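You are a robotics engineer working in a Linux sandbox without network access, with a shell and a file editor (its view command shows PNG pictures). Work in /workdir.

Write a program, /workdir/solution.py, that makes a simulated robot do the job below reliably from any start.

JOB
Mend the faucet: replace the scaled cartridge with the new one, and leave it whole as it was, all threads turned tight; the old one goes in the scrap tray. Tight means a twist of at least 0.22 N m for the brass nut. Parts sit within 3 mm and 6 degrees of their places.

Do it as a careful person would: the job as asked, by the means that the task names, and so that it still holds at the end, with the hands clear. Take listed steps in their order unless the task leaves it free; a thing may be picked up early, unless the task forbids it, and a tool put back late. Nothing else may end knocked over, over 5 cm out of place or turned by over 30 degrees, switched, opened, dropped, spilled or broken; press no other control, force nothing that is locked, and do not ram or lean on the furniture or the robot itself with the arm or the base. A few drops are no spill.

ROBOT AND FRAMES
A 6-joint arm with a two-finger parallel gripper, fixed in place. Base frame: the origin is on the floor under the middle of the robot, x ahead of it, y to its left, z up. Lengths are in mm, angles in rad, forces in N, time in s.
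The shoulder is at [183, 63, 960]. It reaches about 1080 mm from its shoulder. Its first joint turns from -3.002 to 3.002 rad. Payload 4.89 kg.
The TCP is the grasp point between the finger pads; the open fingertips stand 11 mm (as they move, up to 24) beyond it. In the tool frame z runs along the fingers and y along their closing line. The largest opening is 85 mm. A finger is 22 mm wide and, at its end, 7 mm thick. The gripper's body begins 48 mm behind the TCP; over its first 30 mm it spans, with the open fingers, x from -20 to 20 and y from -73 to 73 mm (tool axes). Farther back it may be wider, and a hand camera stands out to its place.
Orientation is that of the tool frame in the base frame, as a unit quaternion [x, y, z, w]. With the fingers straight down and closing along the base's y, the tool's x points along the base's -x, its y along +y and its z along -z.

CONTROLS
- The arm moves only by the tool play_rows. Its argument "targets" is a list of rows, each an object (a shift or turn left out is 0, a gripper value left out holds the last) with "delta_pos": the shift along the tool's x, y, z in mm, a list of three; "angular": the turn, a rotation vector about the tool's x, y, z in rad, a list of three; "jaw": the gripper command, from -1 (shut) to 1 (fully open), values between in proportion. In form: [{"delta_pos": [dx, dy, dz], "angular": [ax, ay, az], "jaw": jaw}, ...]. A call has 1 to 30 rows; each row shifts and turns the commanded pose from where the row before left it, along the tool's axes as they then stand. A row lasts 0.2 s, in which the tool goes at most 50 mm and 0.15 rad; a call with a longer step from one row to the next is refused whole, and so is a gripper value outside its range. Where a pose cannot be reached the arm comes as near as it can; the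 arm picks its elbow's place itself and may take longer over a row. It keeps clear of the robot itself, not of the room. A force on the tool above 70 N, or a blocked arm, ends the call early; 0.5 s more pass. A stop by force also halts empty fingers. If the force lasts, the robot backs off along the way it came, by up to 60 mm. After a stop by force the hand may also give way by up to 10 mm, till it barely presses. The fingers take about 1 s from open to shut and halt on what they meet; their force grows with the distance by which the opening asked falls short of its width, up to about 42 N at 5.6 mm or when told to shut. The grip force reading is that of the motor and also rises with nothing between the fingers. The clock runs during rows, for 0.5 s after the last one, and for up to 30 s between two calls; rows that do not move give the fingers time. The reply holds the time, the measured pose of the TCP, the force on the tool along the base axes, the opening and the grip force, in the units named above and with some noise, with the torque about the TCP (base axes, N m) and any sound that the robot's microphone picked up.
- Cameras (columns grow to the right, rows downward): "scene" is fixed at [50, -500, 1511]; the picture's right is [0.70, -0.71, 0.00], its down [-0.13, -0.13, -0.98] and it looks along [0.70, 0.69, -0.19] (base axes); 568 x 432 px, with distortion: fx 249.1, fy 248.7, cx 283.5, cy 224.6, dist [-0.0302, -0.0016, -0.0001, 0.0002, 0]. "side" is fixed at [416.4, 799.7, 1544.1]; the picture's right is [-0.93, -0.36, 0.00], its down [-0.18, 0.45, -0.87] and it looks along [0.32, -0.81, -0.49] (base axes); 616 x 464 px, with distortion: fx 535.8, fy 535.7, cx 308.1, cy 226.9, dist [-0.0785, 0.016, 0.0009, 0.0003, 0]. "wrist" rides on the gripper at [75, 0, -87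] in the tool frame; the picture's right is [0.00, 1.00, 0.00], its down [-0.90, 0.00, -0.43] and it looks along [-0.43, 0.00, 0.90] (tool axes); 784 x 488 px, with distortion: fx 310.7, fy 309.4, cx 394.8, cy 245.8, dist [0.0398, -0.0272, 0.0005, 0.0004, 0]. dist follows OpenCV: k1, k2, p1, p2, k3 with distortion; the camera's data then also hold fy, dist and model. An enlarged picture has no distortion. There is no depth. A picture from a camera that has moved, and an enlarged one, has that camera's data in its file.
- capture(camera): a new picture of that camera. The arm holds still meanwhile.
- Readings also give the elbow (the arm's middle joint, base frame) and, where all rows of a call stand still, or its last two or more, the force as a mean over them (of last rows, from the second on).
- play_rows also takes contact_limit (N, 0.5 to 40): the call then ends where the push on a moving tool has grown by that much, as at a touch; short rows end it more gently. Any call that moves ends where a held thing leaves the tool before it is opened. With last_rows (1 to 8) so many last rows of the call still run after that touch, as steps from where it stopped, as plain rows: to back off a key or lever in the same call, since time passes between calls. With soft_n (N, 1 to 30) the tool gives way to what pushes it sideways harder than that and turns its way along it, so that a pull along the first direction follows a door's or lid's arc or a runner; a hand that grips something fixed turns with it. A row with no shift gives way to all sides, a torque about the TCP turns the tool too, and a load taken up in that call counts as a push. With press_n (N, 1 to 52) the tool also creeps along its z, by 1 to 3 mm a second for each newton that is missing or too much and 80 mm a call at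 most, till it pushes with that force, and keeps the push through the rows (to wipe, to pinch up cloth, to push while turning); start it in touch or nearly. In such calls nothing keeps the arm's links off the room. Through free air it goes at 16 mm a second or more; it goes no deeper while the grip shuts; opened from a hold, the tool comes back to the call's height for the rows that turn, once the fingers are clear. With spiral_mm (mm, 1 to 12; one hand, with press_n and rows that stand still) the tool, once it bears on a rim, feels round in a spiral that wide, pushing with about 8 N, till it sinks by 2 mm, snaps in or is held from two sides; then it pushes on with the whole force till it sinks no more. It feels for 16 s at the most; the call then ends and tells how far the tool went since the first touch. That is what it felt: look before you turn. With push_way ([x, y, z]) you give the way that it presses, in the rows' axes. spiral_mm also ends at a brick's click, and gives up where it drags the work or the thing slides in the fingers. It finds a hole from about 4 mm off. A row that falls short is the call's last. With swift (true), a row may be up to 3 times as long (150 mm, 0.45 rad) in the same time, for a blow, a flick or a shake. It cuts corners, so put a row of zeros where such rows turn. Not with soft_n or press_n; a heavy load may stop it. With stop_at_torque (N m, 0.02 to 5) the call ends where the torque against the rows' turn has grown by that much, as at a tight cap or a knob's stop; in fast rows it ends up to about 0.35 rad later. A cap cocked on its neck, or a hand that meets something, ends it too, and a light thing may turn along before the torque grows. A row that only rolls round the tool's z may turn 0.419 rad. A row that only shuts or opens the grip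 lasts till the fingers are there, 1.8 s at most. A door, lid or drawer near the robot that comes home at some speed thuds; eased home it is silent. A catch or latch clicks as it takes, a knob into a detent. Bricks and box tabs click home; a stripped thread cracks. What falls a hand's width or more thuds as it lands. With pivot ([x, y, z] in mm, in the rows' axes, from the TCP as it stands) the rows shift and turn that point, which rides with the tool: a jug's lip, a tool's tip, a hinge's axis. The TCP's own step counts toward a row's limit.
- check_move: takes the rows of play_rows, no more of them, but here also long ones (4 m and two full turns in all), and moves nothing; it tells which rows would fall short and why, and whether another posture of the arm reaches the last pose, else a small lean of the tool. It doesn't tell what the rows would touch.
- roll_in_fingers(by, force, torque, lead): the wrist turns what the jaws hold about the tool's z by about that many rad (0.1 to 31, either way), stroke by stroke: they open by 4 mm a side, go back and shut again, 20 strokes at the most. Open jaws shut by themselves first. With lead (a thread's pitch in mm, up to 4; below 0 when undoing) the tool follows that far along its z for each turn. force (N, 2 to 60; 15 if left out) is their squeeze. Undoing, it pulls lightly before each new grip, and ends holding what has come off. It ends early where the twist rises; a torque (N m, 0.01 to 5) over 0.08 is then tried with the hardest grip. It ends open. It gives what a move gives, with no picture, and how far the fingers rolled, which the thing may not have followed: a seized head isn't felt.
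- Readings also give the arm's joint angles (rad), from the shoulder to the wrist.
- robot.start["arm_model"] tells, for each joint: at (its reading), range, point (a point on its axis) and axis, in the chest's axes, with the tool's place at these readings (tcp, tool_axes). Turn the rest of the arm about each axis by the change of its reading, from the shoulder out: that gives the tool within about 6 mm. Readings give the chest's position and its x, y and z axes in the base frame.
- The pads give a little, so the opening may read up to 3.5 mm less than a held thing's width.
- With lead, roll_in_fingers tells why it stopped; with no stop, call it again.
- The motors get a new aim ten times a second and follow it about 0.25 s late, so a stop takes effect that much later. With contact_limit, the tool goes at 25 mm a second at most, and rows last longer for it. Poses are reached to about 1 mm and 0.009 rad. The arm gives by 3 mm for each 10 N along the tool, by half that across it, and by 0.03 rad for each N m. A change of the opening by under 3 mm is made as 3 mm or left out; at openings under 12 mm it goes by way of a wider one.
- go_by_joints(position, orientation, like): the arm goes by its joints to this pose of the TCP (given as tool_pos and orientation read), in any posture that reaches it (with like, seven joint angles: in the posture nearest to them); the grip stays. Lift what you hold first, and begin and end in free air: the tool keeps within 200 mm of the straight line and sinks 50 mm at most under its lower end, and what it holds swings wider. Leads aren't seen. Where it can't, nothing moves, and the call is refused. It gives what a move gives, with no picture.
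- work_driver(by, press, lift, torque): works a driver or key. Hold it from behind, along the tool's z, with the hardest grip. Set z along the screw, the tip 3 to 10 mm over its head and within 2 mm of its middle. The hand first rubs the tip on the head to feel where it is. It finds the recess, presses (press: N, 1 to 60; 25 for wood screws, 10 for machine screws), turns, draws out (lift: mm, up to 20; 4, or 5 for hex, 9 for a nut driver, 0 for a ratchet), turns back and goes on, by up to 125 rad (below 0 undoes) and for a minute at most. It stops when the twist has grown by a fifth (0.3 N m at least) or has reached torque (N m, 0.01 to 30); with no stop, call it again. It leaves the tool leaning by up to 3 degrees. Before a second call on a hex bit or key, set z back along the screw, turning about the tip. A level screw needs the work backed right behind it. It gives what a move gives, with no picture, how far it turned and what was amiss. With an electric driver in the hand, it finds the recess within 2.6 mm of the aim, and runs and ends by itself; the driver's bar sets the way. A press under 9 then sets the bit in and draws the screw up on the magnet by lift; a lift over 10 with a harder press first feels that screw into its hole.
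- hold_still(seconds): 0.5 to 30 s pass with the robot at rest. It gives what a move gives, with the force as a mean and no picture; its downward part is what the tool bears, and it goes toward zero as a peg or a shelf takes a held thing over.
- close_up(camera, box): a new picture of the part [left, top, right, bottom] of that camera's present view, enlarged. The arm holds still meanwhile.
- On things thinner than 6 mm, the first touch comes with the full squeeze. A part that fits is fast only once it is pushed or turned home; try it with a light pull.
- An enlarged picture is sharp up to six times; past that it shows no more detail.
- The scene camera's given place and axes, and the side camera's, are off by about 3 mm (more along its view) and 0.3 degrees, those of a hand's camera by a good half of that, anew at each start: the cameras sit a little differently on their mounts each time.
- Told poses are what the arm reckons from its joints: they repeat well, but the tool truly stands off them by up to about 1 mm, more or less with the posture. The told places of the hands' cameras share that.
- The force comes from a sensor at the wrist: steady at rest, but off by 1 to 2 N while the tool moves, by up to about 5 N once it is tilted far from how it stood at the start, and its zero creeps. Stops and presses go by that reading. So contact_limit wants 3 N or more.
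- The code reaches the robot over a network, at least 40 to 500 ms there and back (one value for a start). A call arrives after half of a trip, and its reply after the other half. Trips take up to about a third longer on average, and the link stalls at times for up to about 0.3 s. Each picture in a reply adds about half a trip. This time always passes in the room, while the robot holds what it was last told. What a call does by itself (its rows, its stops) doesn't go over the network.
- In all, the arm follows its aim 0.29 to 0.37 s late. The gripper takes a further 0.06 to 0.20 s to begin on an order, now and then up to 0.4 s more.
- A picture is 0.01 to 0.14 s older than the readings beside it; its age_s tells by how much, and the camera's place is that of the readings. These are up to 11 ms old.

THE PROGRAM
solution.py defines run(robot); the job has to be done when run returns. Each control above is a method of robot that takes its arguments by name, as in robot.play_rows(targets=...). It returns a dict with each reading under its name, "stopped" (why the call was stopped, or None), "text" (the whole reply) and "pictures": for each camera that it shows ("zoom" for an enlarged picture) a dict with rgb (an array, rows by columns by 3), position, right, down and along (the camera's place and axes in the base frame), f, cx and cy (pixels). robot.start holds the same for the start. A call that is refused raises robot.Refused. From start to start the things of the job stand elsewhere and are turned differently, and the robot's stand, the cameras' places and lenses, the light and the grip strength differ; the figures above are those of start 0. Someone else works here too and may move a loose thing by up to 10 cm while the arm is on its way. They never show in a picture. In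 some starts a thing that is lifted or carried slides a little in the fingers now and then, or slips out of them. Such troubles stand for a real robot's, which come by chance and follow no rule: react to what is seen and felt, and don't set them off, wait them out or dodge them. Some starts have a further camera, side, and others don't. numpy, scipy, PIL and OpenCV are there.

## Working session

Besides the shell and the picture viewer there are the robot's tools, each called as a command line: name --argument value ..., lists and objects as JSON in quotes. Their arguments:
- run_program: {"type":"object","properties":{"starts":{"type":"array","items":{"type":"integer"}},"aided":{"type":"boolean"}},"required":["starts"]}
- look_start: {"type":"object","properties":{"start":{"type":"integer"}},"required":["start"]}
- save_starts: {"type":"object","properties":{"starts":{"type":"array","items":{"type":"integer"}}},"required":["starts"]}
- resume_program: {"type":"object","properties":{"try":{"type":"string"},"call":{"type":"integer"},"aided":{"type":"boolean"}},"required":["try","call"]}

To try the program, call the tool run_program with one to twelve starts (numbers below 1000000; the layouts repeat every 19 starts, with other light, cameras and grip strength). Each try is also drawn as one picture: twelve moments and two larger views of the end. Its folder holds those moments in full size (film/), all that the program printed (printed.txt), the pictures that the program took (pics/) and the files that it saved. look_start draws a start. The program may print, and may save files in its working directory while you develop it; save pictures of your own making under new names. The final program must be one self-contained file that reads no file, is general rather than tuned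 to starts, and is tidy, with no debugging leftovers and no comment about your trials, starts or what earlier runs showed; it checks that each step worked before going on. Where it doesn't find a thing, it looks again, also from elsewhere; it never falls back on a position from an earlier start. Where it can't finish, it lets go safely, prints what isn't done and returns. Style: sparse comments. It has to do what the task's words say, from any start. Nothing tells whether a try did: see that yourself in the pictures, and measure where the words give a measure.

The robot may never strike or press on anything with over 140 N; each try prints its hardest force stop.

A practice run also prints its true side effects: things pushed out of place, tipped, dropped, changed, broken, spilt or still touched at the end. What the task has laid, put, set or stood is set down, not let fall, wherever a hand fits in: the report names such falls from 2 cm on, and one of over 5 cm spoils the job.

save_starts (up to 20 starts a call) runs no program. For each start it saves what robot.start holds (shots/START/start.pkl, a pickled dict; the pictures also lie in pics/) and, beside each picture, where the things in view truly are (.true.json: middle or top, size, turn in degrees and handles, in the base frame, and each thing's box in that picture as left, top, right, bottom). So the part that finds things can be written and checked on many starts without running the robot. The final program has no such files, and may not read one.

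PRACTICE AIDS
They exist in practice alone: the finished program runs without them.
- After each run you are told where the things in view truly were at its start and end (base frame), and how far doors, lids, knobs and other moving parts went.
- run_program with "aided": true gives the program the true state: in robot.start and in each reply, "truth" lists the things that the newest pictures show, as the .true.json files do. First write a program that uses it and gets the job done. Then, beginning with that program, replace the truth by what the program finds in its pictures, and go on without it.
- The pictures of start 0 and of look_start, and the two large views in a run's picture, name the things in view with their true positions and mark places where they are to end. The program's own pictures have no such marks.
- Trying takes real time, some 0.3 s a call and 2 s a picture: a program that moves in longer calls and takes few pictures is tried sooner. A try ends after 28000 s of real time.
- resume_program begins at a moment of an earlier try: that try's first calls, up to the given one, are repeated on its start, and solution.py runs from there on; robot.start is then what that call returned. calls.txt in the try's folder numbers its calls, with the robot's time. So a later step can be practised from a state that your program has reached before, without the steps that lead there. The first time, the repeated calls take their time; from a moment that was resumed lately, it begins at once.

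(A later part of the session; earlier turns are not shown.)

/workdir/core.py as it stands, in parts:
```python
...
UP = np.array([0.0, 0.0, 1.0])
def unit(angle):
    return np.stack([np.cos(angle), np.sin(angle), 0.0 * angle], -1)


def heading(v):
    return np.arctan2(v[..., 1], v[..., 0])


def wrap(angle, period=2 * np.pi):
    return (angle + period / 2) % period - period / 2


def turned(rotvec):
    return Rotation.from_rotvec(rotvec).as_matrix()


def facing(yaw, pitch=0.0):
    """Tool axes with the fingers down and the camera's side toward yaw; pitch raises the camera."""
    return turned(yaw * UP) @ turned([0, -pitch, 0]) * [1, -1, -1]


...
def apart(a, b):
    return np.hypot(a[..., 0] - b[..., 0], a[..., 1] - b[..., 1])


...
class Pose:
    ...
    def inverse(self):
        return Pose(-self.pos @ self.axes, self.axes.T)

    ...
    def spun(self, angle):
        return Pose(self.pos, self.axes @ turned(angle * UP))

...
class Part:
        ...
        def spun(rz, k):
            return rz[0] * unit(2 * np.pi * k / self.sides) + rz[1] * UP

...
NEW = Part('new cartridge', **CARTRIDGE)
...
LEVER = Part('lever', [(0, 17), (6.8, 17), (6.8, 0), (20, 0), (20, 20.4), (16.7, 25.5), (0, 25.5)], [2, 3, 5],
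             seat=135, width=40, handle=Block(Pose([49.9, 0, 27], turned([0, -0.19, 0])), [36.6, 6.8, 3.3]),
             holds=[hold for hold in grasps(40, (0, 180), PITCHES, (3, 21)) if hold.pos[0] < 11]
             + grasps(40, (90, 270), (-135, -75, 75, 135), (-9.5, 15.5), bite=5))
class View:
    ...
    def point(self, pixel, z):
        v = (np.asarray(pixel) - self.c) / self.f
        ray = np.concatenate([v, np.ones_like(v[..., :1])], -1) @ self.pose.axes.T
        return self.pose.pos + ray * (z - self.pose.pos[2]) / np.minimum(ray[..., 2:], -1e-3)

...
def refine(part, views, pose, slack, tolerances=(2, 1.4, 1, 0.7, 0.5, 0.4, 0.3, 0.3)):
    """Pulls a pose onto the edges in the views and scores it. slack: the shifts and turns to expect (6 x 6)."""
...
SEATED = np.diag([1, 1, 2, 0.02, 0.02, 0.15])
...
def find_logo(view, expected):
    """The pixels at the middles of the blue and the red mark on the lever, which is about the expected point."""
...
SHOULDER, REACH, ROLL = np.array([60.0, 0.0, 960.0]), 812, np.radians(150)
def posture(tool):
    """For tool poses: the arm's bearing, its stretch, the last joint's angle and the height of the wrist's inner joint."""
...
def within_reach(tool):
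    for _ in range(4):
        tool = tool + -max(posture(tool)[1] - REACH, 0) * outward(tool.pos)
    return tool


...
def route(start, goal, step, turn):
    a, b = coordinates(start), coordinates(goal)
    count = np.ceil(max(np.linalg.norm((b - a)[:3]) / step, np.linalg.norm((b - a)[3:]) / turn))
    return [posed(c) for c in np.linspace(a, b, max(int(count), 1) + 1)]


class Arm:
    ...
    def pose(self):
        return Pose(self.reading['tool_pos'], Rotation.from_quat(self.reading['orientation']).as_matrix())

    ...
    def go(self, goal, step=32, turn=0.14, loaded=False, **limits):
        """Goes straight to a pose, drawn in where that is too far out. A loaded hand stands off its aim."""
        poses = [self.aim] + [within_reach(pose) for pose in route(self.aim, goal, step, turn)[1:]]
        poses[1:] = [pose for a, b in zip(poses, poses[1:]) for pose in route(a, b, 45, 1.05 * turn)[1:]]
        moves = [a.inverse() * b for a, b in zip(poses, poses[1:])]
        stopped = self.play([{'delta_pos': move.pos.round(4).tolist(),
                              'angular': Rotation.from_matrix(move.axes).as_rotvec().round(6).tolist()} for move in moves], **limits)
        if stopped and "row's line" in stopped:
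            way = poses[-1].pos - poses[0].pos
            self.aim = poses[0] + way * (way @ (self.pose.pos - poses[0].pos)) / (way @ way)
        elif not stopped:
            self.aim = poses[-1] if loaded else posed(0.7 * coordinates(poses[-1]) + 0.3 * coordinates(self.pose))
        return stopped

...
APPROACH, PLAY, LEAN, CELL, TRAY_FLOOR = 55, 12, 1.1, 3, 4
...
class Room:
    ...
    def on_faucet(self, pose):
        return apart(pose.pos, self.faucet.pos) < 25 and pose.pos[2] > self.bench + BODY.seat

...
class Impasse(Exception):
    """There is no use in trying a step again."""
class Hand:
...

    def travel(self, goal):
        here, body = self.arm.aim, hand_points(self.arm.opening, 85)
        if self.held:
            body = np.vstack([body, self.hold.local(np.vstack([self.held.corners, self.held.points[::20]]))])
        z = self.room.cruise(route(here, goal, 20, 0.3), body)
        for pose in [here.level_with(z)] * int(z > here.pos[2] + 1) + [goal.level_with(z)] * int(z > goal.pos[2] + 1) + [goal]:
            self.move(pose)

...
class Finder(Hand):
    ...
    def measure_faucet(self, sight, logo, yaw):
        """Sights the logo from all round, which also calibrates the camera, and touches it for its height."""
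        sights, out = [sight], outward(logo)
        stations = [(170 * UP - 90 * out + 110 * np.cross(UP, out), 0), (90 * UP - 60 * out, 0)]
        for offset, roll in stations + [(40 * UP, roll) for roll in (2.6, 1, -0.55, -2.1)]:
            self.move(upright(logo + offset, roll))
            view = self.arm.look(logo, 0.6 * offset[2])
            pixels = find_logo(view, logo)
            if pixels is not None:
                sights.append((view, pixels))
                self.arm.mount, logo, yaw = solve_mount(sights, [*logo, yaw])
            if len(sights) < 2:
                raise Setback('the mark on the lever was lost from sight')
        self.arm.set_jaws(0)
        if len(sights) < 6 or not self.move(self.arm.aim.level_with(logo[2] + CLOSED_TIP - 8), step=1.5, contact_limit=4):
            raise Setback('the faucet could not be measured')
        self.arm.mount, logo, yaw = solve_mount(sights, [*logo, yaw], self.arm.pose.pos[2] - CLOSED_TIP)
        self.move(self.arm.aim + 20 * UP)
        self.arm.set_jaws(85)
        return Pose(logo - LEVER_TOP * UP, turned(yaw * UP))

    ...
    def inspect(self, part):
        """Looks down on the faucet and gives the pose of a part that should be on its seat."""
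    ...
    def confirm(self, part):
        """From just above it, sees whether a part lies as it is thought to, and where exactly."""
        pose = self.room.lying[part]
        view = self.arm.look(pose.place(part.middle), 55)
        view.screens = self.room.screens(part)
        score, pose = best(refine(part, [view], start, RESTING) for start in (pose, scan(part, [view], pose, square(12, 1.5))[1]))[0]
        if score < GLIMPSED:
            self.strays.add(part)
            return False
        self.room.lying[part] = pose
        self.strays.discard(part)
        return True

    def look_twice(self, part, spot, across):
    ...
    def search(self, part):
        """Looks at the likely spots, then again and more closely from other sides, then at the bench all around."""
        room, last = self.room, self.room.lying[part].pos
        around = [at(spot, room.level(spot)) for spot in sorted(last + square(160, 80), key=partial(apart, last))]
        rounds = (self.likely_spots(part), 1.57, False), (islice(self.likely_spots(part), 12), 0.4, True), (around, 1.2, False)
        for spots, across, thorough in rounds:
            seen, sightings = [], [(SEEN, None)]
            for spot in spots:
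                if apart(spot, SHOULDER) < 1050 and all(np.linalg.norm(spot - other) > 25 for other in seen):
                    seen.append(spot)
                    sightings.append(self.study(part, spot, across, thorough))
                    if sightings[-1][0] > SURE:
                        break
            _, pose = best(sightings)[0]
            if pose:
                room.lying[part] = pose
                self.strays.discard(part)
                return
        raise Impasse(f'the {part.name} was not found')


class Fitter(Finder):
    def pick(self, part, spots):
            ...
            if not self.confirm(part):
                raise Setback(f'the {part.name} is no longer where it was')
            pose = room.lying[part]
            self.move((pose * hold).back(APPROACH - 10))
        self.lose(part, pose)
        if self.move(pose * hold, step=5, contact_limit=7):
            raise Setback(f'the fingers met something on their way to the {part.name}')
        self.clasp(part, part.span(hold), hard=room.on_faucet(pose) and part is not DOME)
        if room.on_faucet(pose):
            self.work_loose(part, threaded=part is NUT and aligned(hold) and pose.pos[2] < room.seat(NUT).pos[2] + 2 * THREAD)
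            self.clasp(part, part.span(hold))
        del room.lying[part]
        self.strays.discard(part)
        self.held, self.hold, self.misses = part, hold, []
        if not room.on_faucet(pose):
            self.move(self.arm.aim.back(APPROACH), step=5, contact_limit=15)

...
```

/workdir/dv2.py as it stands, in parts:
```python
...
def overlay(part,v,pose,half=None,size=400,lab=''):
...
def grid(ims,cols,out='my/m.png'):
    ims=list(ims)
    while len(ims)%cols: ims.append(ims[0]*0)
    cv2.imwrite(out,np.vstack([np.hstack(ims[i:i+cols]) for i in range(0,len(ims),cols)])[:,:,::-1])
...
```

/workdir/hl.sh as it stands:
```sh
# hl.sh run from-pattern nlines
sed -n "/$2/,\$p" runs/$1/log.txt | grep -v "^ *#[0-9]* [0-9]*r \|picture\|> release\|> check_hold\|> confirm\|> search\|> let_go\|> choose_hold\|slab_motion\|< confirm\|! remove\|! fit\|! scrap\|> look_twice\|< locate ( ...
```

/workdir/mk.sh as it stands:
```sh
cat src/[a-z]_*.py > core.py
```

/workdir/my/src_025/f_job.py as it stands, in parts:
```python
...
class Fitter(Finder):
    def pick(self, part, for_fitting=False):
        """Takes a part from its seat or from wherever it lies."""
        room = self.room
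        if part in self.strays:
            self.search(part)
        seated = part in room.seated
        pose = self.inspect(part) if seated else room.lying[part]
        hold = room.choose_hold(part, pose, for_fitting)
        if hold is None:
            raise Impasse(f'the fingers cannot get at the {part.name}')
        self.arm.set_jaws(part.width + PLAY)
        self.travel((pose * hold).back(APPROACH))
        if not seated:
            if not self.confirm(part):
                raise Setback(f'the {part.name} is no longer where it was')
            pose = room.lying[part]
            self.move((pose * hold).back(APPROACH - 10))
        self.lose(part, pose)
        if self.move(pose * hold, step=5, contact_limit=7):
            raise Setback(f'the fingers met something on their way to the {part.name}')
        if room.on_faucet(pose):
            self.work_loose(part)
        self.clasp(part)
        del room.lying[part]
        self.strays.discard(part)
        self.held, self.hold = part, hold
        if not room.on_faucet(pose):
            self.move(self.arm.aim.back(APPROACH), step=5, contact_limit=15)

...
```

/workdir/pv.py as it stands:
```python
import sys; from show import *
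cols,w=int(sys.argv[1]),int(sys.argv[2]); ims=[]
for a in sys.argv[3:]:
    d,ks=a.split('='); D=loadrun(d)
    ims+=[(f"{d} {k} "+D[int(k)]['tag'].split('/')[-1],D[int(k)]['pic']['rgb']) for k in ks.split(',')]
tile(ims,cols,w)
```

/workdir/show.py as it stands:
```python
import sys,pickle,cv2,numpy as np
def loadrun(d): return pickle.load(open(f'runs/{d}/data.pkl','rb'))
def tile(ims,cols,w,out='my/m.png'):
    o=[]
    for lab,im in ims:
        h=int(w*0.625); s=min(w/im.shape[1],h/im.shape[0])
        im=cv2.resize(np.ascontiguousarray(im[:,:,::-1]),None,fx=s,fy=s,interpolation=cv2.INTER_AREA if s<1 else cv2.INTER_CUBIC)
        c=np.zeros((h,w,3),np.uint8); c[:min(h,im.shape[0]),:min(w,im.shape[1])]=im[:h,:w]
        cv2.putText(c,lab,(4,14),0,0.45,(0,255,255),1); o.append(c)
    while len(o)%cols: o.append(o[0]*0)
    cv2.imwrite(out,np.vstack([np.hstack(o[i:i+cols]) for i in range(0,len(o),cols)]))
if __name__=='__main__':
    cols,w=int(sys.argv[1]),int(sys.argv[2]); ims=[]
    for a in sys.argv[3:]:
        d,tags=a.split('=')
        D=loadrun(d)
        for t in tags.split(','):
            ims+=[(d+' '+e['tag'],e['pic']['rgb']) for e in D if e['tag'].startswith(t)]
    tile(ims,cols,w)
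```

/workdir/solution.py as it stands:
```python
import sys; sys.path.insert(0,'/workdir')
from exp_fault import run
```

```bash
cd /workdir; python pv.py 3 520 026_start13=1,2,5 026_start15=17,18,19; sh hl.sh 026_start15 "> remove dome" 70 | grep -v "study (0.[01]" | tail -32
```

```text
> remove dome
> inspect dome
TRUE brass nut [661.0, 492.0, 987.0] yaw -45.0 tilt 0 [976.0, 999.0]
fit (0.46, <[660.9 491.5 974.8] tilt 1 yaw 135.4>) 
< choose_hold <[ 0. 0. 25.1] tilt 180 yaw 60.0> 0.1s
> work_loose dome
INJECT work_loose:dome 12 21
TRUE faucet dome [661.0, 492.0, 990.0] yaw -43.0 tilt 0 [974.0, 1006.0]
! work_loose Setback('the dome did not come away in the fingers')
! pick Setback('the dome did not come away in the fingers')
> remove dome
< locate_leaning (0.42, <[661.2 491.5 974.5] tilt 1 yaw -154.2>) 20.0s
< study (0.41, <[660.2 491.1 975.2] tilt 0 yaw 0.6>) 21.9s
< changed_spots ([834.9 296.4 893.5], [747.9 641.4 893.5], [705.9 707.4 893.5], [795.9 272.4 893.5]) 0.1s
< changed_spots ([834.9 299.4 893.5], [792.9 281.4 893.5], [807.9 572.4 893.5], [879.9 302.4 893.5]) 0.1s
< choose_hold <[ 0. 0. 25.1] tilt 180 yaw -150.0> 0.1s
fit (0.36, <[660.2 491. 975.2] tilt 0 yaw 0.3>) 
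> work_loose dome
INJECT work_loose:dome 14 21
TRUE faucet dome [661.0, 491.0, 990.0] yaw -45.0 tilt 0 [974.0, 1006.0]
! work_loose Setback('the dome did not come away in the fingers')
! pick Setback('the dome did not come away in the fingers')
> remove dome
< locate_leaning (0.34, <[660.7 491.2 975.1] tilt 1 yaw -150.4>) 32.8s
< study (0.32, <[660.4 490.9 974.9] tilt 0 yaw 0.0>) 35.2s
< changed_spots ([831.9 293.4 893.5], [747.9 641.4 893.5], [711.9 698.4 893.5], [729.9 599.4 893.5]) 0.1s
< changed_spots ([831.9 299.4 893.5], [789.9 281.4 893.5], [876.9 305.4 893.5], [780.9 620.4 893.5]) 0.1s
< study (0.20, <[667.6 752.3 909. ] tilt 90 yaw 46.4>) 1.7s
< locate_leaning (0.32, <[660.3 490.9 974.8] tilt 1 yaw -0.5>) 28.2s
< study (0.28, <[660. 490.5 974.1] tilt 1 yaw -1.4>) 30.8s
< locate_leaning (0.18, <[687.1 505.3 984.2] tilt 109 yaw -2.5>) 28.0s
< changed_spots ([837.9 296.4 893.5], [747.9 641.4 893.5], [708.9 704.4 893.5], [795.9 278.4 893.5]) 0.1s
```

View /workdir/my/m.png

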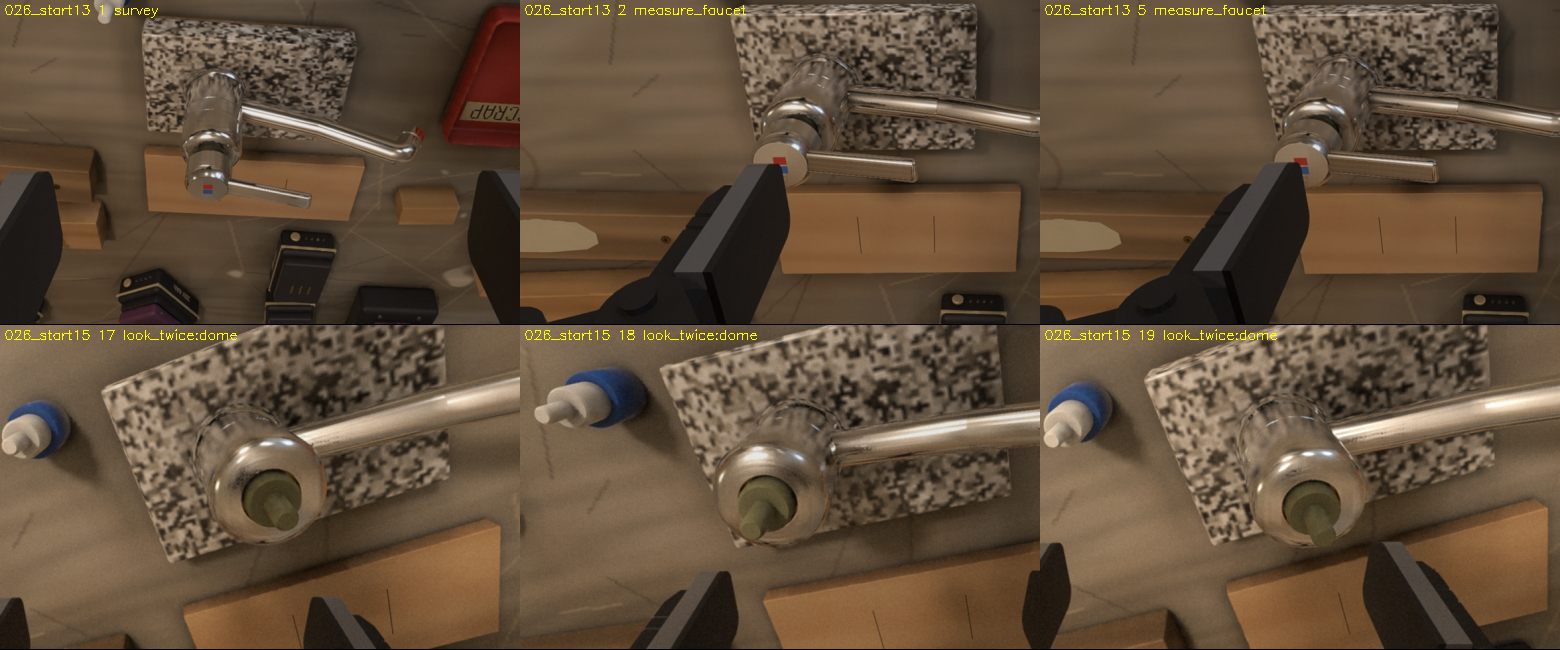

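```bash
cd /workdir; cat > ed.py <<'EOF'
def sub(path, old, new, count=1):
    s=open(path).read()
    assert s.count(old)>=1, (path, old)
    assert count!=1 or s.count(old)==1, (path, old, s.count(old))
    open(path,'w').write(s.replace(old,new))
def span(path, first, after, new):
    s=open(path).read(); i=s.index(first); j=s.index(after,i) if after else len(s)
    open(path,'w').write(s[:i]+new+s[j:])
A,B,C,D,E,F=[f'src/{n}.py' for n in 'a_geo b_vis c_det d_arm e_room f_job'.split()]
EOF
python - <<'EOF'
from ed import *
sub(D,"        poses[1:] = [pose for a, b in zip(poses, poses[1:]) for pose in route(a, b, 45, 1.05 * turn)[1:]]\n","")
sub(D,"np.linalg.norm((b - a)[3:]) / turn))","(abs(b - a)[3] + np.linalg.norm((b - a)[4:])) / turn))")
sub(F,"(170 * UP - 90 * out + 110 * np.cross(UP, out), 0)","(170 * UP - 90 * out + 70 * np.cross(UP, out), 0.5)")
sub(F,"""        if room.on_faucet(pose):
            self.work_loose""","""        self.misses = []
        if room.on_faucet(pose):
            self.work_loose""")
sub(F,"self.held, self.hold, self.misses = part, hold, []","self.held, self.hold = part, hold")
sub(F,'''        """Looks at the likely spots, then again and more closely from other sides, then at the bench all around."""
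        room, last = self.room, self.room.lying[part].pos
''','''        """Looks on its seat, at the likely spots, at those again and more closely from other sides, then all around."""
        room, last = self.room, self.room.lying[part].pos
        if apart(last, room.faucet.pos) < 60 and part is not NEW and not self.misses:
            with suppress(Setback):
                return self.found(part, self.inspect(part))
''')
sub(F,'''                room.lying[part] = pose
                self.strays.discard(part)
                return
        raise Impasse(f'the {part.name} was not found')''','''                return self.found(part, pose)
        raise Impasse(f'the {part.name} was not found')''')
sub(F,'''        self.room.lying[part] = pose
        self.strays.discard(part)
        return True''','''        self.found(part, pose)
        return True''')
sub(F,'''    def travel(self, goal):''','''    def found(self, part, pose):
        self.room.lying[part] = pose
        self.strays.discard(part)

    def travel(self, goal):''')
EOF
sh mk.sh; cat > t27.py <<'EOF'
from core import *
rng=np.random.default_rng(0); worst=[0,0]
for i in range(3000):
    P=[]
    while len(P)<2:
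        p=SHOULDER+rng.uniform(450,950)*unit(rng.uniform(0,1.2))+rng.uniform(-60,330)*UP
        a=rng.uniform(0,6.28); t=Pose(p,turned(rng.uniform(0,LEAN)*unit(a))@facing(rng.uniform(0,6.28)))
        if abs(posture(t)[2])<ROLL: P.append(within_reach(t))
    ps=[P[0]]+[within_reach(p) for p in route(*P,32,0.14)[1:]]
    for a,b in zip(ps,ps[1:]):
        m=a.inverse()*b; worst=np.maximum(worst,[np.linalg.norm(m.pos),Rotation.from_matrix(m.axes).magnitude()])
print(worst)
EOF
python t27.py
```

```text
[35.14994879  0.13947372]
```

```bash
cd /workdir; cp core.py solution.py
```

```text
(no output)
```

run_program --starts '[101,102,103,104,105,106,107,108]'

```text
start 101: the program ran to its end; ended at 610 s after 324 calls; force stops 0; side effects: none; picture: runs/027_start101/film.png
truly, at the start (base frame, mm): new cartridge middle [448.0, 384.0, 917.0], turned 134.0 degrees; faucet dome middle [520.0, 492.0, 990.0], turned -45.0 degrees; faucet lever middle [496.0, 515.0, 1034.0], turned -45.0 degrees; scaled cartridge middle [520.0, 492.0, 995.0], turned -45.0 degrees; scrap tray top [286.0, 704.0, 884.0], turned 45.0 degrees
truly, at the end (base frame, mm): new cartridge middle [520.0, 491.0, 995.0], turned -92.0 degrees; faucet dome middle [520.0, 491.0, 990.0], turned -46.0 degrees; faucet lever middle [496.0, 515.0, 1034.0], turned -45.0 degrees; scaled cartridge middle [300.0, 718.0, 921.0], turned -30.0 degrees; scrap tray top [286.0, 704.0, 884.0], turned 45.0 degrees; kitchen faucet middle [474.0, 537.0, 942.0], turned -45.0 degrees
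truly, parts that move: left batten screw slides from 0 (shut) to 22 (open) mm: 22 at the start, 22 to 22 on the way, 22 at the end; left cleat screw slides from 0 (shut) to 22 (open) mm: 0 at the start, 0 to 0 on the way, 0 at the end; charged battery gauge button slides from 0 (shut) to 2 (open) mm: -0 at the start, -0 to -0 on the way, -0 at the end; middle cleat screw slides from 0 (shut) to 22 (open) mm: 0 at the start, 0 to 0 on the way, 0 at the end; glue gun trigger slides from 0 (shut) to 12 (open) mm: -0 at the start, -0 to -0 on the way, -0 at the end; impact driver chuck turns from 0 (shut) to 360 (open) degrees: 0 at the start, 0 to 0 on the way, 0 at the end; cordless drill chuck turns from 0 (shut) to 360 (open) degrees: 0 at the start, 0 to 0 on the way, 0 at the end; impact driver trigger slides from 0 (shut) to 7 (open) mm: -0 at the start, -0 to -0 on the way, -0 at the end
Trying again: the brass nut slipped out of the fingers
The faucet is mended.

start 102: the program ran to its end; ended at 681 s after 329 calls; force stops 0; side effects: none; picture: runs/027_start102/film.png
truly, at the start (base frame, mm): new cartridge middle [683.0, 452.0, 917.0], turned -159.0 degrees; faucet dome middle [555.0, 527.0, 990.0], turned -45.0 degrees; faucet lever middle [531.0, 551.0, 1034.0], turned -45.0 degrees; scaled cartridge middle [555.0, 527.0, 995.0], turned -45.0 degrees; scrap tray top [322.0, 739.0, 884.0], turned 45.0 degrees
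truly, at the end (base frame, mm): new cartridge middle [555.0, 527.0, 995.0], turned -24.0 degrees; faucet dome middle [555.0, 527.0, 990.0], turned 35.0 degrees; faucet lever middle [530.0, 550.0, 1034.0], turned -43.0 degrees; scaled cartridge middle [335.0, 754.0, 921.0], turned -30.0 degrees; scrap tray top [322.0, 739.0, 884.0], turned 45.0 degrees; kitchen faucet middle [509.0, 573.0, 942.0], turned -45.0 degrees
truly, parts that move: vice jaw slides from 0 (shut) to 80 (open) mm: -0 at the start, -0 to -0 on the way, -0 at the end; vice screw bar turns from 0 (shut) to 200 (open) degrees: -0 at the start, -0 to -0 on the way, -0 at the end; left batten screw slides from 0 (shut) to 22 (open) mm: 22 at the start, 22 to 22 on the way, 22 at the end; charged battery gauge button slides from 0 (shut) to 2 (open) mm: -0 at the start, -0 to -0 on the way, -0 at the end; glue gun trigger slides from 0 (shut) to 12 (open) mm: -0 at the start, -0 to -0 on the way, -0 at the end; impact driver chuck turns from 0 (shut) to 360 (open) degrees: 0 at the start, 0 to 0 on the way, 0 at the end; cordless drill chuck turns from 0 (shut) to 360 (open) degrees: 0 at the start, 0 to 0 on the way, 0 at the end; left cleat screw slides from 0 (shut) to 22 (open) mm: 0 at the start, 0 to 0 on the way, 0 at the end
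Trying again: the dome slipped out of the fingers
The faucet is mended.

start 103: the program ran to its end; ended at 645 s after 314 calls; force stops 0; side effects: none; picture: runs/027_start103/film.png
truly, at the start (base frame, mm): new cartridge middle [354.0, -549.0, 917.0], turned -68.0 degrees; faucet dome middle [491.0, -449.0, 990.0], turned -135.0 degrees; faucet lever middle [515.0, -425.0, 1034.0], turned -135.0 degrees; scrap tray top [704.0, -216.0, 884.0], turned -45.0 degrees; kitchen faucet middle [537.0, -403.0, 942.0], turned -135.0 degrees
truly, at the end (base frame, mm): new cartridge middle [491.0, -449.0, 995.0], turned -24.0 degrees; faucet dome middle [490.0, -448.0, 990.0], turned -136.0 degrees; faucet lever middle [514.0, -424.0, 1034.0], turned -133.0 degrees; scaled cartridge middle [712.0, -223.0, 921.0], turned -120.0 degrees; scrap tray top [704.0, -216.0, 884.0], turned -45.0 degrees; kitchen faucet middle [537.0, -403.0, 942.0], turned -136.0 degrees
truly, parts that move: left batten screw slides from 0 (shut) to 22 (open) mm: 22 at the start, 22 to 22 on the way, 22 at the end; left cleat screw slides from 0 (shut) to 22 (open) mm: 0 at the start, 0 to 0 on the way, 0 at the end; charged battery gauge button slides from 0 (shut) to 2 (open) mm: -0 at the start, -0 to -0 on the way, -0 at the end; middle cleat screw slides from 0 (shut) to 22 (open) mm: 0 at the start, 0 to 0 on the way, 0 at the end; glue gun trigger slides from 0 (shut) to 12 (open) mm: -0 at the start, -0 to -0 on the way, -0 at the end; right cleat screw slides from 0 (shut) to 22 (open) mm: 0 at the start, 0 to 0 on the way, 0 at the end; impact driver chuck turns from 0 (shut) to 360 (open) degrees: 0 at the start, 0 to 0 on the way, 0 at the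 end; cordless drill chuck turns from 0 (shut) to 360 (open) degrees: 0 at the start, 0 to 0 on the way, 0 at the end
The faucet is mended.

start 104: the program ran to its end; ended at 582 s after 310 calls; force stops 0; side effects: none; picture: runs/027_start104/film.png
truly, at the start (base frame, mm): new cartridge middle [795.0, 464.0, 917.0], turned -53.0 degrees; faucet dome middle [661.0, 562.0, 990.0], turned -45.0 degrees; faucet lever middle [637.0, 586.0, 1034.0], turned -45.0 degrees; scaled cartridge middle [661.0, 562.0, 995.0], turned -45.0 degrees; scrap tray top [428.0, 774.0, 884.0], turned 45.0 degrees
truly, at the end (base frame, mm): new cartridge middle [662.0, 563.0, 995.0], turned 82.0 degrees; faucet dome middle [662.0, 563.0, 990.0], turned 11.0 degrees; faucet lever middle [642.0, 590.0, 1034.0], turned -56.0 degrees; scaled cartridge middle [413.0, 760.0, 921.0], turned -30.0 degrees; scrap tray top [428.0, 774.0, 884.0], turned 45.0 degrees
truly, parts that move: left batten screw slides from 0 (shut) to 22 (open) mm: 22 at the start, 22 to 22 on the way, 22 at the end; charged battery gauge button slides from 0 (shut) to 2 (open) mm: -0 at the start, -0 to -0 on the way, -0 at the end; left cleat screw slides from 0 (shut) to 22 (open) mm: 0 at the start, 0 to 0 on the way, 0 at the end; glue gun trigger slides from 0 (shut) to 12 (open) mm: -0 at the start, -0 to -0 on the way, -0 at the end; middle cleat screw slides from 0 (shut) to 22 (open) mm: 0 at the start, 0 to 0 on the way, 0 at the end; vice jaw slides from 0 (shut) to 80 (open) mm: -0 at the start, -0 to -0 on the way, -0 at the end; vice screw bar turns from 0 (shut) to 200 (open) degrees: -0 at the start, -0 to -0 on the way, -0 at the end; right cleat screw slides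 from 0 (shut) to 22 (open) mm: 0 at the start, 0 to 0 on the way, 0 at the end
Trying again: the dome slipped out of the fingers
The faucet is mended.

start 105: the program ran to its end; ended at 618 s after 303 calls; force stops 0; side effects: none; picture: runs/027_start105/film.png
truly, at the start (base frame, mm): new cartridge middle [738.0, 473.0, 917.0], turned -90.0 degrees; faucet dome middle [626.0, 527.0, 990.0], turned -45.0 degrees; faucet lever middle [602.0, 551.0, 1034.0], turned -45.0 degrees; scrap tray top [392.0, 739.0, 884.0], turned 45.0 degrees
truly, at the end (base frame, mm): new cartridge middle [626.0, 526.0, 995.0], turned 45.0 degrees; faucet dome middle [626.0, 526.0, 990.0], turned -45.0 degrees; faucet lever middle [601.0, 550.0, 1034.0], turned -45.0 degrees; scaled cartridge middle [400.0, 746.0, 921.0], turned -30.0 degrees; scrap tray top [392.0, 739.0, 884.0], turned 45.0 degrees
truly, parts that move: left batten screw slides from 0 (shut) to 22 (open) mm: 22 at the start, 22 to 22 on the way, 22 at the end; charged battery gauge button slides from 0 (shut) to 2 (open) mm: -0 at the start, -0 to -0 on the way, -0 at the end; glue gun trigger slides from 0 (shut) to 12 (open) mm: -0 at the start, -0 to -0 on the way, -0 at the end; left cleat screw slides from 0 (shut) to 22 (open) mm: 0 at the start, 0 to 0 on the way, 0 at the end; middle cleat screw slides from 0 (shut) to 22 (open) mm: 0 at the start, 0 to 0 on the way, 0 at the end; vice jaw slides from 0 (shut) to 80 (open) mm: -0 at the start, -0 to -0 on the way, -0 at the end; vice screw bar turns from 0 (shut) to 200 (open) degrees: -0 at the start, -0 to -0 on the way, -0 at the end; right cleat screw slides from 0 (shut) to 22 (open) mm: 0 at the start, 0 to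 0 on the way, 0 at the end
The faucet is mended.

start 106: the program ran to its end; ended at 591 s after 296 calls; force stops 0; side effects: none; picture: runs/027_start106/film.png
truly, at the start (base frame, mm): new cartridge middle [735.0, 373.0, 917.0], turned -155.0 degrees; faucet dome middle [626.0, 527.0, 990.0], turned -45.0 degrees; faucet lever middle [602.0, 551.0, 1034.0], turned -45.0 degrees; scrap tray top [392.0, 739.0, 884.0], turned 45.0 degrees
truly, at the end (base frame, mm): new cartridge middle [625.0, 527.0, 995.0], turned -21.0 degrees; faucet dome middle [626.0, 527.0, 990.0], turned -40.0 degrees; faucet lever middle [601.0, 550.0, 1034.0], turned -45.0 degrees; scaled cartridge middle [399.0, 746.0, 921.0], turned -25.0 degrees; scrap tray top [392.0, 739.0, 884.0], turned 45.0 degrees
truly, parts that move: left batten screw slides from 0 (shut) to 22 (open) mm: 22 at the start, 22 to 22 on the way, 22 at the end; charged battery gauge button slides from 0 (shut) to 2 (open) mm: -0 at the start, -0 to -0 on the way, -0 at the end; left cleat screw slides from 0 (shut) to 22 (open) mm: 0 at the start, 0 to 0 on the way, 0 at the end; glue gun trigger slides from 0 (shut) to 12 (open) mm: -0 at the start, -0 to -0 on the way, -0 at the end; impact driver chuck turns from 0 (shut) to 360 (open) degrees: 0 at the start, 0 to 0 on the way, 0 at the end; middle cleat screw slides from 0 (shut) to 22 (open) mm: 0 at the start, 0 to 0 on the way, 0 at the end; vice jaw slides from 0 (shut) to 80 (open) mm: -0 at the start, -0 to -0 on the way, -0 at the end; vice screw bar turns from 0 (shut) to 200 (open) degrees: -0 at the start, -0 to -0 on the way, -0 at the end
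The faucet is mended.

start 107: the program ran to its end; ended at 684 s after 297 calls; force stops 0; side effects: none; picture: runs/027_start107/film.png
truly, at the start (base frame, mm): new cartridge middle [630.0, -286.0, 917.0], turned -93.0 degrees; faucet dome middle [665.0, -70.0, 990.0], turned -90.0 degrees; faucet lever middle [665.0, -37.0, 1034.0], turned -90.0 degrees; scrap tray top [650.0, 245.0, 884.0], turned 0.0 degrees
truly, at the end (base frame, mm): new cartridge middle [664.0, -71.0, 995.0], turned -4.0 degrees; faucet dome middle [664.0, -71.0, 990.0], turned -91.0 degrees; faucet lever middle [663.0, -37.0, 1034.0], turned -89.0 degrees; scaled cartridge middle [672.0, 245.0, 921.0], turned -89.0 degrees; scrap tray top [650.0, 245.0, 884.0], turned 0.0 degrees; kitchen faucet middle [665.0, -6.0, 942.0], turned -91.0 degrees
truly, parts that move: left batten screw slides from 0 (shut) to 22 (open) mm: 22 at the start, 22 to 22 on the way, 22 at the end; charged battery gauge button slides from 0 (shut) to 2 (open) mm: -0 at the start, -0 to -0 on the way, -0 at the end; left cleat screw slides from 0 (shut) to 22 (open) mm: 0 at the start, 0 to 0 on the way, 0 at the end; middle cleat screw slides from 0 (shut) to 22 (open) mm: 0 at the start, 0 to 0 on the way, 0 at the end; glue gun trigger slides from 0 (shut) to 12 (open) mm: -0 at the start, -0 to -0 on the way, -0 at the end; impact driver chuck turns from 0 (shut) to 360 (open) degrees: 0 at the start, 0 to 0 on the way, 0 at the end; cordless drill chuck turns from 0 (shut) to 360 (open) degrees: 0 at the start, 0 to 0 on the way, 0 at the end; glue gun switch turns from -25 (shut) to 25 (open) degrees: -25 at the start, -25 to -25 on the way, -25 at the end
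The faucet is mended.

start 108: the program ran to its end; ended at 689 s after 335 calls; force stops 0; side effects: none; picture: runs/027_start108/film.png
truly, at the start (base frame, mm): new cartridge middle [619.0, 458.0, 917.0], turned -67.0 degrees; faucet dome middle [626.0, 598.0, 990.0], turned -45.0 degrees; faucet lever middle [602.0, 621.0, 1034.0], turned -45.0 degrees; scrap tray top [392.0, 810.0, 884.0], turned 45.0 degrees
truly, at the end (base frame, mm): new cartridge middle [626.0, 597.0, 995.0], turned -91.0 degrees; faucet dome middle [625.0, 596.0, 990.0], turned -46.0 degrees; faucet lever middle [602.0, 620.0, 1034.0], turned -45.0 degrees; scaled cartridge middle [377.0, 792.0, 921.0], turned -29.0 degrees; scrap tray top [392.0, 810.0, 884.0], turned 45.0 degrees
truly, parts that move: left batten screw slides from 0 (shut) to 22 (open) mm: 22 at the start, 22 to 22 on the way, 22 at the end; left cleat screw slides from 0 (shut) to 22 (open) mm: 0 at the start, 0 to 0 on the way, 0 at the end; middle cleat screw slides from 0 (shut) to 22 (open) mm: 0 at the start, 0 to 0 on the way, 0 at the end; glue gun trigger slides from 0 (shut) to 12 (open) mm: -0 at the start, -0 to -0 on the way, -0 at the end; impact driver chuck turns from 0 (shut) to 360 (open) degrees: 0 at the start, 0 to 0 on the way, 0 at the end; vice jaw slides from 0 (shut) to 80 (open) mm: -0 at the start, -0 to -0 on the way, -0 at the end; vice screw bar turns from 0 (shut) to 200 (open) degrees: -0 at the start, -0 to -0 on the way, -0 at the end; right cleat screw slides from 0 (shut) to 22 (open) mm: 0 at the start, 0 to 0 on the way, 0 at the end
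Trying again: the brass nut is no longer where it was
The faucet is mended.
```

View /workdir/runs/027_start104/film.png

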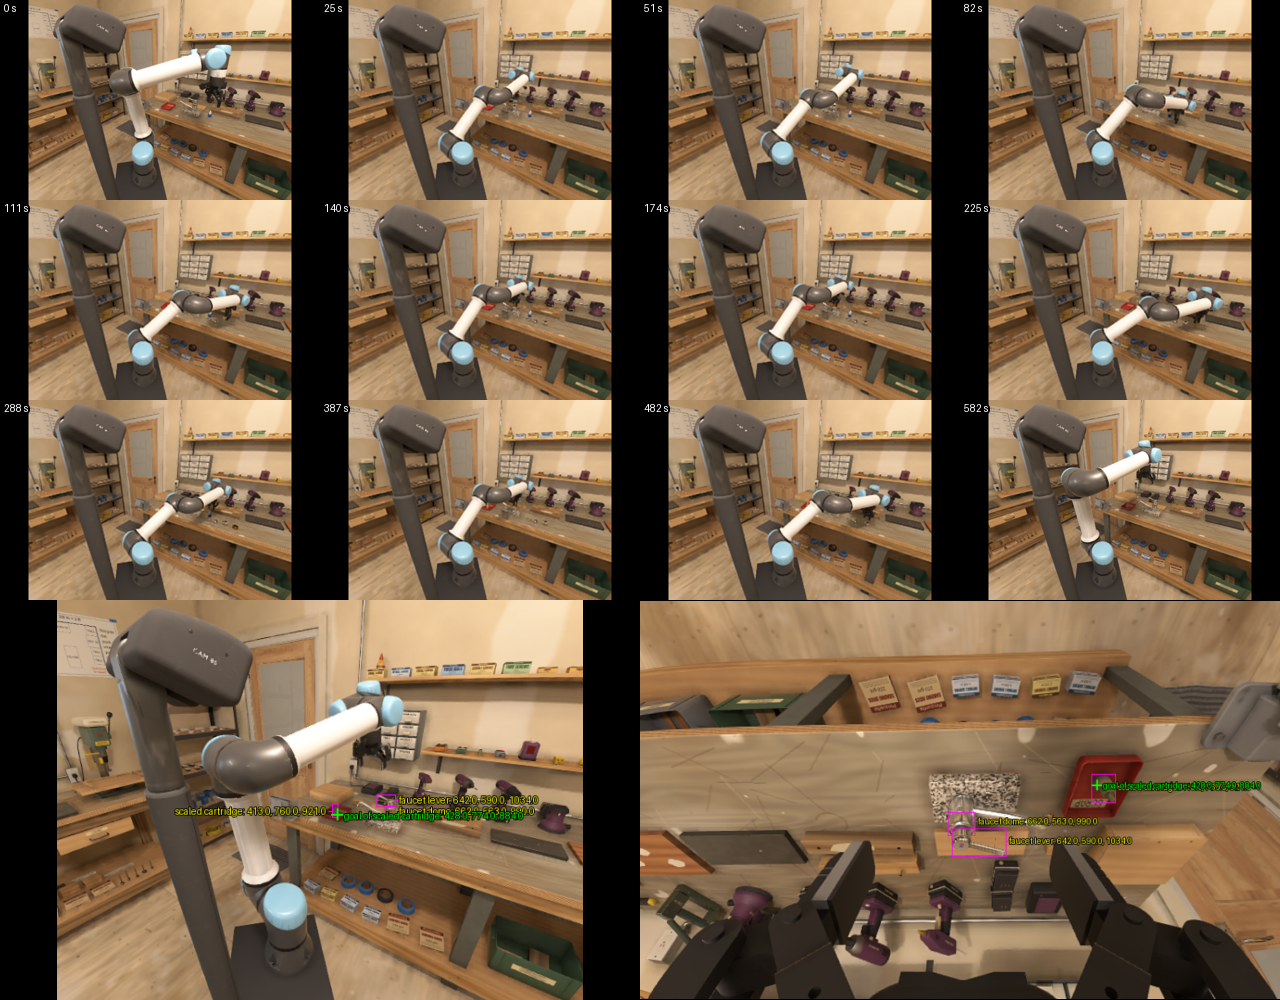

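```bash
cd /workdir; ls runs/027_start104/pics | grep png | tr '\n' ' '; tail -25 runs/027_start104/calls.txt | cut -c1-200
```

```text
000_scene.png 000_side.png 000_wrist.png 003_wrist.png 006_zoom.png 008_zoom.png 010_zoom.png 013_zoom.png 015_zoom.png 018_zoom.png 020_zoom.png 030_wrist.png 032_wrist.png 034_wrist.png 037_zoom.png 041_zoom.png 046_zoom.png 060_zoom.png 067_zoom.png 072_zoom.png 086_zoom.png 092_zoom.png 097_zoom.png 148_zoom.png 153_zoom.png 158_wrist.png 160_zoom.png 171_zoom.png 177_zoom.png 180_wrist.png 184_zoom.png 192_zoom.png 210_zoom.png 214_zoom.png 222_zoom.png 284_zoom.png 288_zoom.png 299_zoom.png 301_zoom.png 305_zoom.png 313_zoom.png 322_zoom.png 326_zoom.png 334_zoom.png 353_zoom.png 286 538.8 s play_rows
287 541.7 s play_rows
288 543.3 s play_rows
289 546.3 s play_rows
290 546.4 s close_up
291 547.5 s play_rows
292 551.7 s play_rows
293 552.9 s play_rows
294 554.4 s play_rows
295 556.0 s play_rows
296 560.3 s play_rows
297 561.5 s play_rows
298 562.8 s play_rows
299 564.1 s play_rows
300 565.3 s play_rows
301 566.6 s play_rows
302 569.4 s play_rows
303 570.7 s play_rows
304 571.9 s play_rows
305 574.6 s play_rows
306 575.8 s play_rows
307 578.0 s play_rows
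308 578.1 s close_up
309 579.2 s play_rows
310 582.1 s play_rows
```

```bash
cd /workdir; python - <<'EOF'
import cv2,numpy as np
d='runs/027_start104/pics/'
ims=[cv2.resize(cv2.imread(d+f'{k}_zoom.png'),(520,324)) for k in ('046','222','284','313','334','353')]
cv2.imwrite('my/m.png',np.vstack([np.hstack(ims[:3]),np.hstack(ims[3:])]))
EOF
cat runs/027_start104/pics/353_zoom.json
```

```text
{"position": [583.6, 508.3, 1174.3], "right": [-0.5511, 0.8344, 0.0027], "down": [0.754, 0.4965, 0.4301], "along": [0.3575, 0.2391, -0.9027], "f": 707.0, "cx": 382.7, "cy": 152.4, "age_s": 0.029}
```

View /workdir/my/m.png

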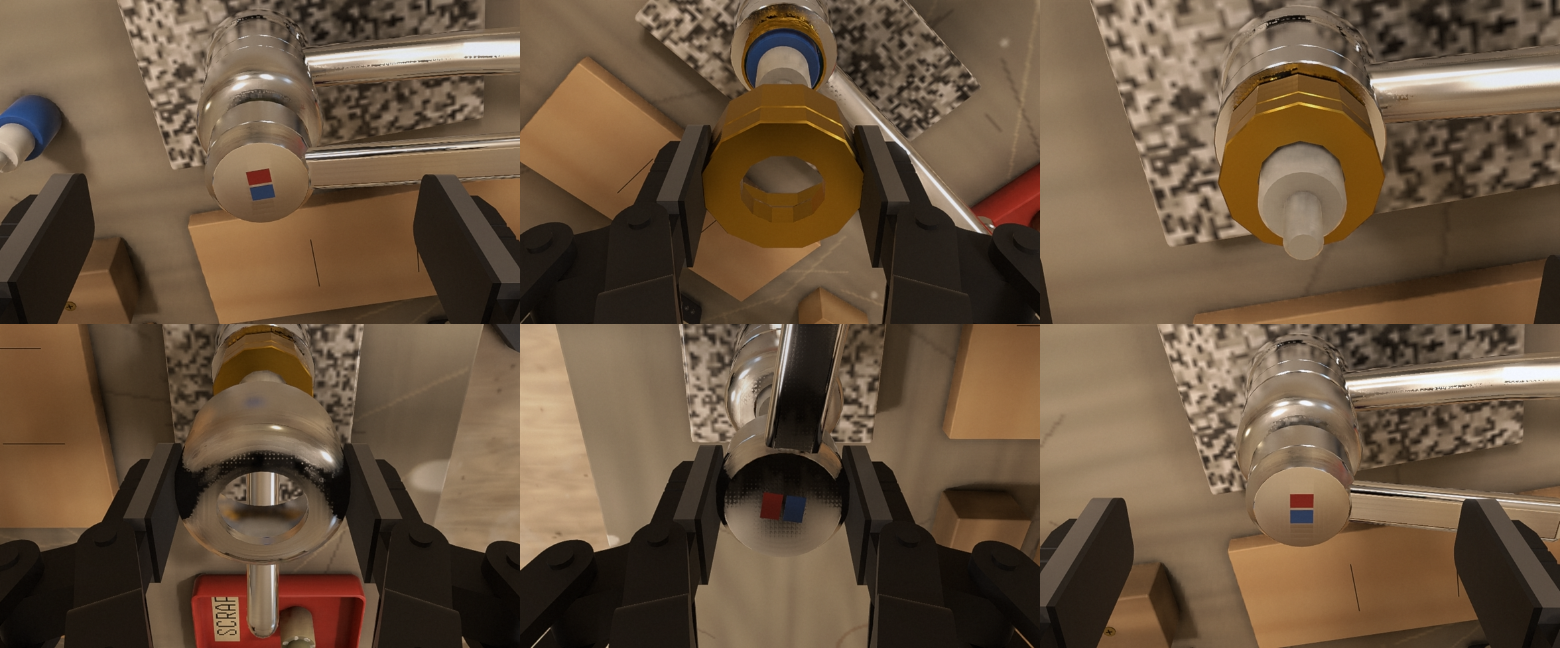

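```bash
cd /workdir; printf "import sys; sys.path.insert(0,'/workdir')\nfrom harness import run\n" > solution.py
```

```text
(no output)
```

run_program --starts '[104]' --aided true

```text
start 104: the program ran to its end; ended at 637 s after 352 calls; force stops 0; side effects: none; picture: runs/028_start104/film.png
truly, at the start (base frame, mm): new cartridge middle [795.0, 464.0, 917.0], turned -53.0 degrees; faucet dome middle [661.0, 562.0, 990.0], turned -45.0 degrees; faucet lever middle [637.0, 586.0, 1034.0], turned -45.0 degrees; scaled cartridge middle [661.0, 562.0, 995.0], turned -45.0 degrees; scrap tray top [428.0, 774.0, 884.0], turned 45.0 degrees
truly, at the end (base frame, mm): new cartridge middle [661.0, 562.0, 995.0], turned 81.0 degrees; faucet dome middle [660.0, 562.0, 990.0], turned 23.0 degrees; faucet lever middle [637.0, 585.0, 1034.0], turned -46.0 degrees; scaled cartridge middle [412.0, 760.0, 921.0], turned -28.0 degrees; scrap tray top [428.0, 774.0, 884.0], turned 45.0 degrees
truly, parts that move: left batten screw slides from 0 (shut) to 22 (open) mm: 22 at the start, 22 to 22 on the way, 22 at the end; charged battery gauge button slides from 0 (shut) to 2 (open) mm: -0 at the start, -0 to -0 on the way, -0 at the end; left cleat screw slides from 0 (shut) to 22 (open) mm: 0 at the start, 0 to 0 on the way, 0 at the end; glue gun trigger slides from 0 (shut) to 12 (open) mm: -0 at the start, -0 to -0 on the way, -0 at the end; impact driver chuck turns from 0 (shut) to 360 (open) degrees: 0 at the start, 0 to 0 on the way, 0 at the end; middle cleat screw slides from 0 (shut) to 22 (open) mm: 0 at the start, 0 to 0 on the way, 0 at the end; vice jaw slides from 0 (shut) to 80 (open) mm: -0 at the start, -0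 to -0 on the way, -0 at the end; vice screw bar turns from 0 (shut) to 200 (open) degrees: -0 at the start, -0 to -0 on the way, -0 at the end
Trying again: the dome slipped out of the fingers
Trying again: the brass nut slipped out of the fingers
Trying again: the lever slipped out of the fingers
The faucet is mended.
```

```bash
cd /workdir; cat > t28.py <<'EOF'
from dv2 import *
import json
D=loadrun('028_start104'); m=D[-1]['mount']; F=Pose(*D[13]['faucet'])
def load(k,d='runs/027_start104/pics/'):
    p=json.load(open(d+f'{k}_zoom.json')); p['rgb']=cv2.imread(d+f'{k}_zoom.png')[:,:,::-1].copy(); return View(p,m)
ims=[]
for k,z in (('046',1040.5),('060',None),('067',905.5),('326',905.5),('334',None),('353',1040.5)):
    v=load(k)
    if z is None: z=v.pose.pos[2]-87-0.0
    px=find_logo(v,v.point([392,260],z))
    b,r=v.point(px,z); yaw=heading(r-b)-np.pi/2
    p0=Pose((b+r)/2-25.5*UP,turned(yaw*UP))
    out=[]
    for s in np.arange(-0.3,0.31,0.05):
        sc,p=refine(LEVER,[v],p0.spun(s),SEATED); out.append(f'{sc:.2f}/{np.degrees(wrap(heading(p.axes[:,0])-yaw)):.0f}')
    print(k,p0.pos,f'{np.degrees(yaw):.1f}',' '.join(out))
    ims.append(overlay(LEVER,v,refine(LEVER,[v],p0,SEATED)[1],lab=k))
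grid(ims,3)
EOF
python t28.py
```

```text
046 [ 660.88  563.   1015.  ] -224.6 0.42/-18 0.42/-13 0.43/-12 0.47/-6 0.51/-5 0.54/-3 0.50/-1 0.52/0 0.49/5 0.44/9 0.46/11 0.42/15 0.43/18
060 [780.25 347.48 935.17] -209.5 0.37/-17 0.38/-16 0.37/-13 0.37/-7 0.50/-1 0.50/0 0.50/1 0.51/2 0.51/2 0.44/3 0.35/12 0.35/17 0.35/19
067 [780.78 348.29 880.  ] -209.5 0.45/-16 0.47/-14 0.45/-13 0.48/-8 0.61/-1 0.61/-1 0.61/-1 0.62/2 0.62/2 0.46/6 0.45/12 0.46/15 0.44/18
326 [780.75 348.27 880.  ] -209.1 0.47/-17 0.47/-15 0.45/-13 0.47/-8 0.61/-1 0.61/-1 0.61/-1 0.60/2 0.60/2 0.46/7 0.46/14 0.47/15 0.46/16
334 [ 657.77  566.25 1050.67] -234.2 0.19/-17 0.19/-16 0.18/-12 0.19/-7 0.21/-3 0.26/-1 0.29/1 0.28/2 0.28/2 0.21/5 0.18/14 0.18/15 0.20/18
353 [ 660.97  563.07 1015.  ] -236.5 0.39/-18 0.37/-14 0.40/-10 0.42/-7 0.47/-4 0.49/-2 0.50/-1 0.50/1 0.51/2 0.43/9 0.47/14 0.46/15 0.47/16
```

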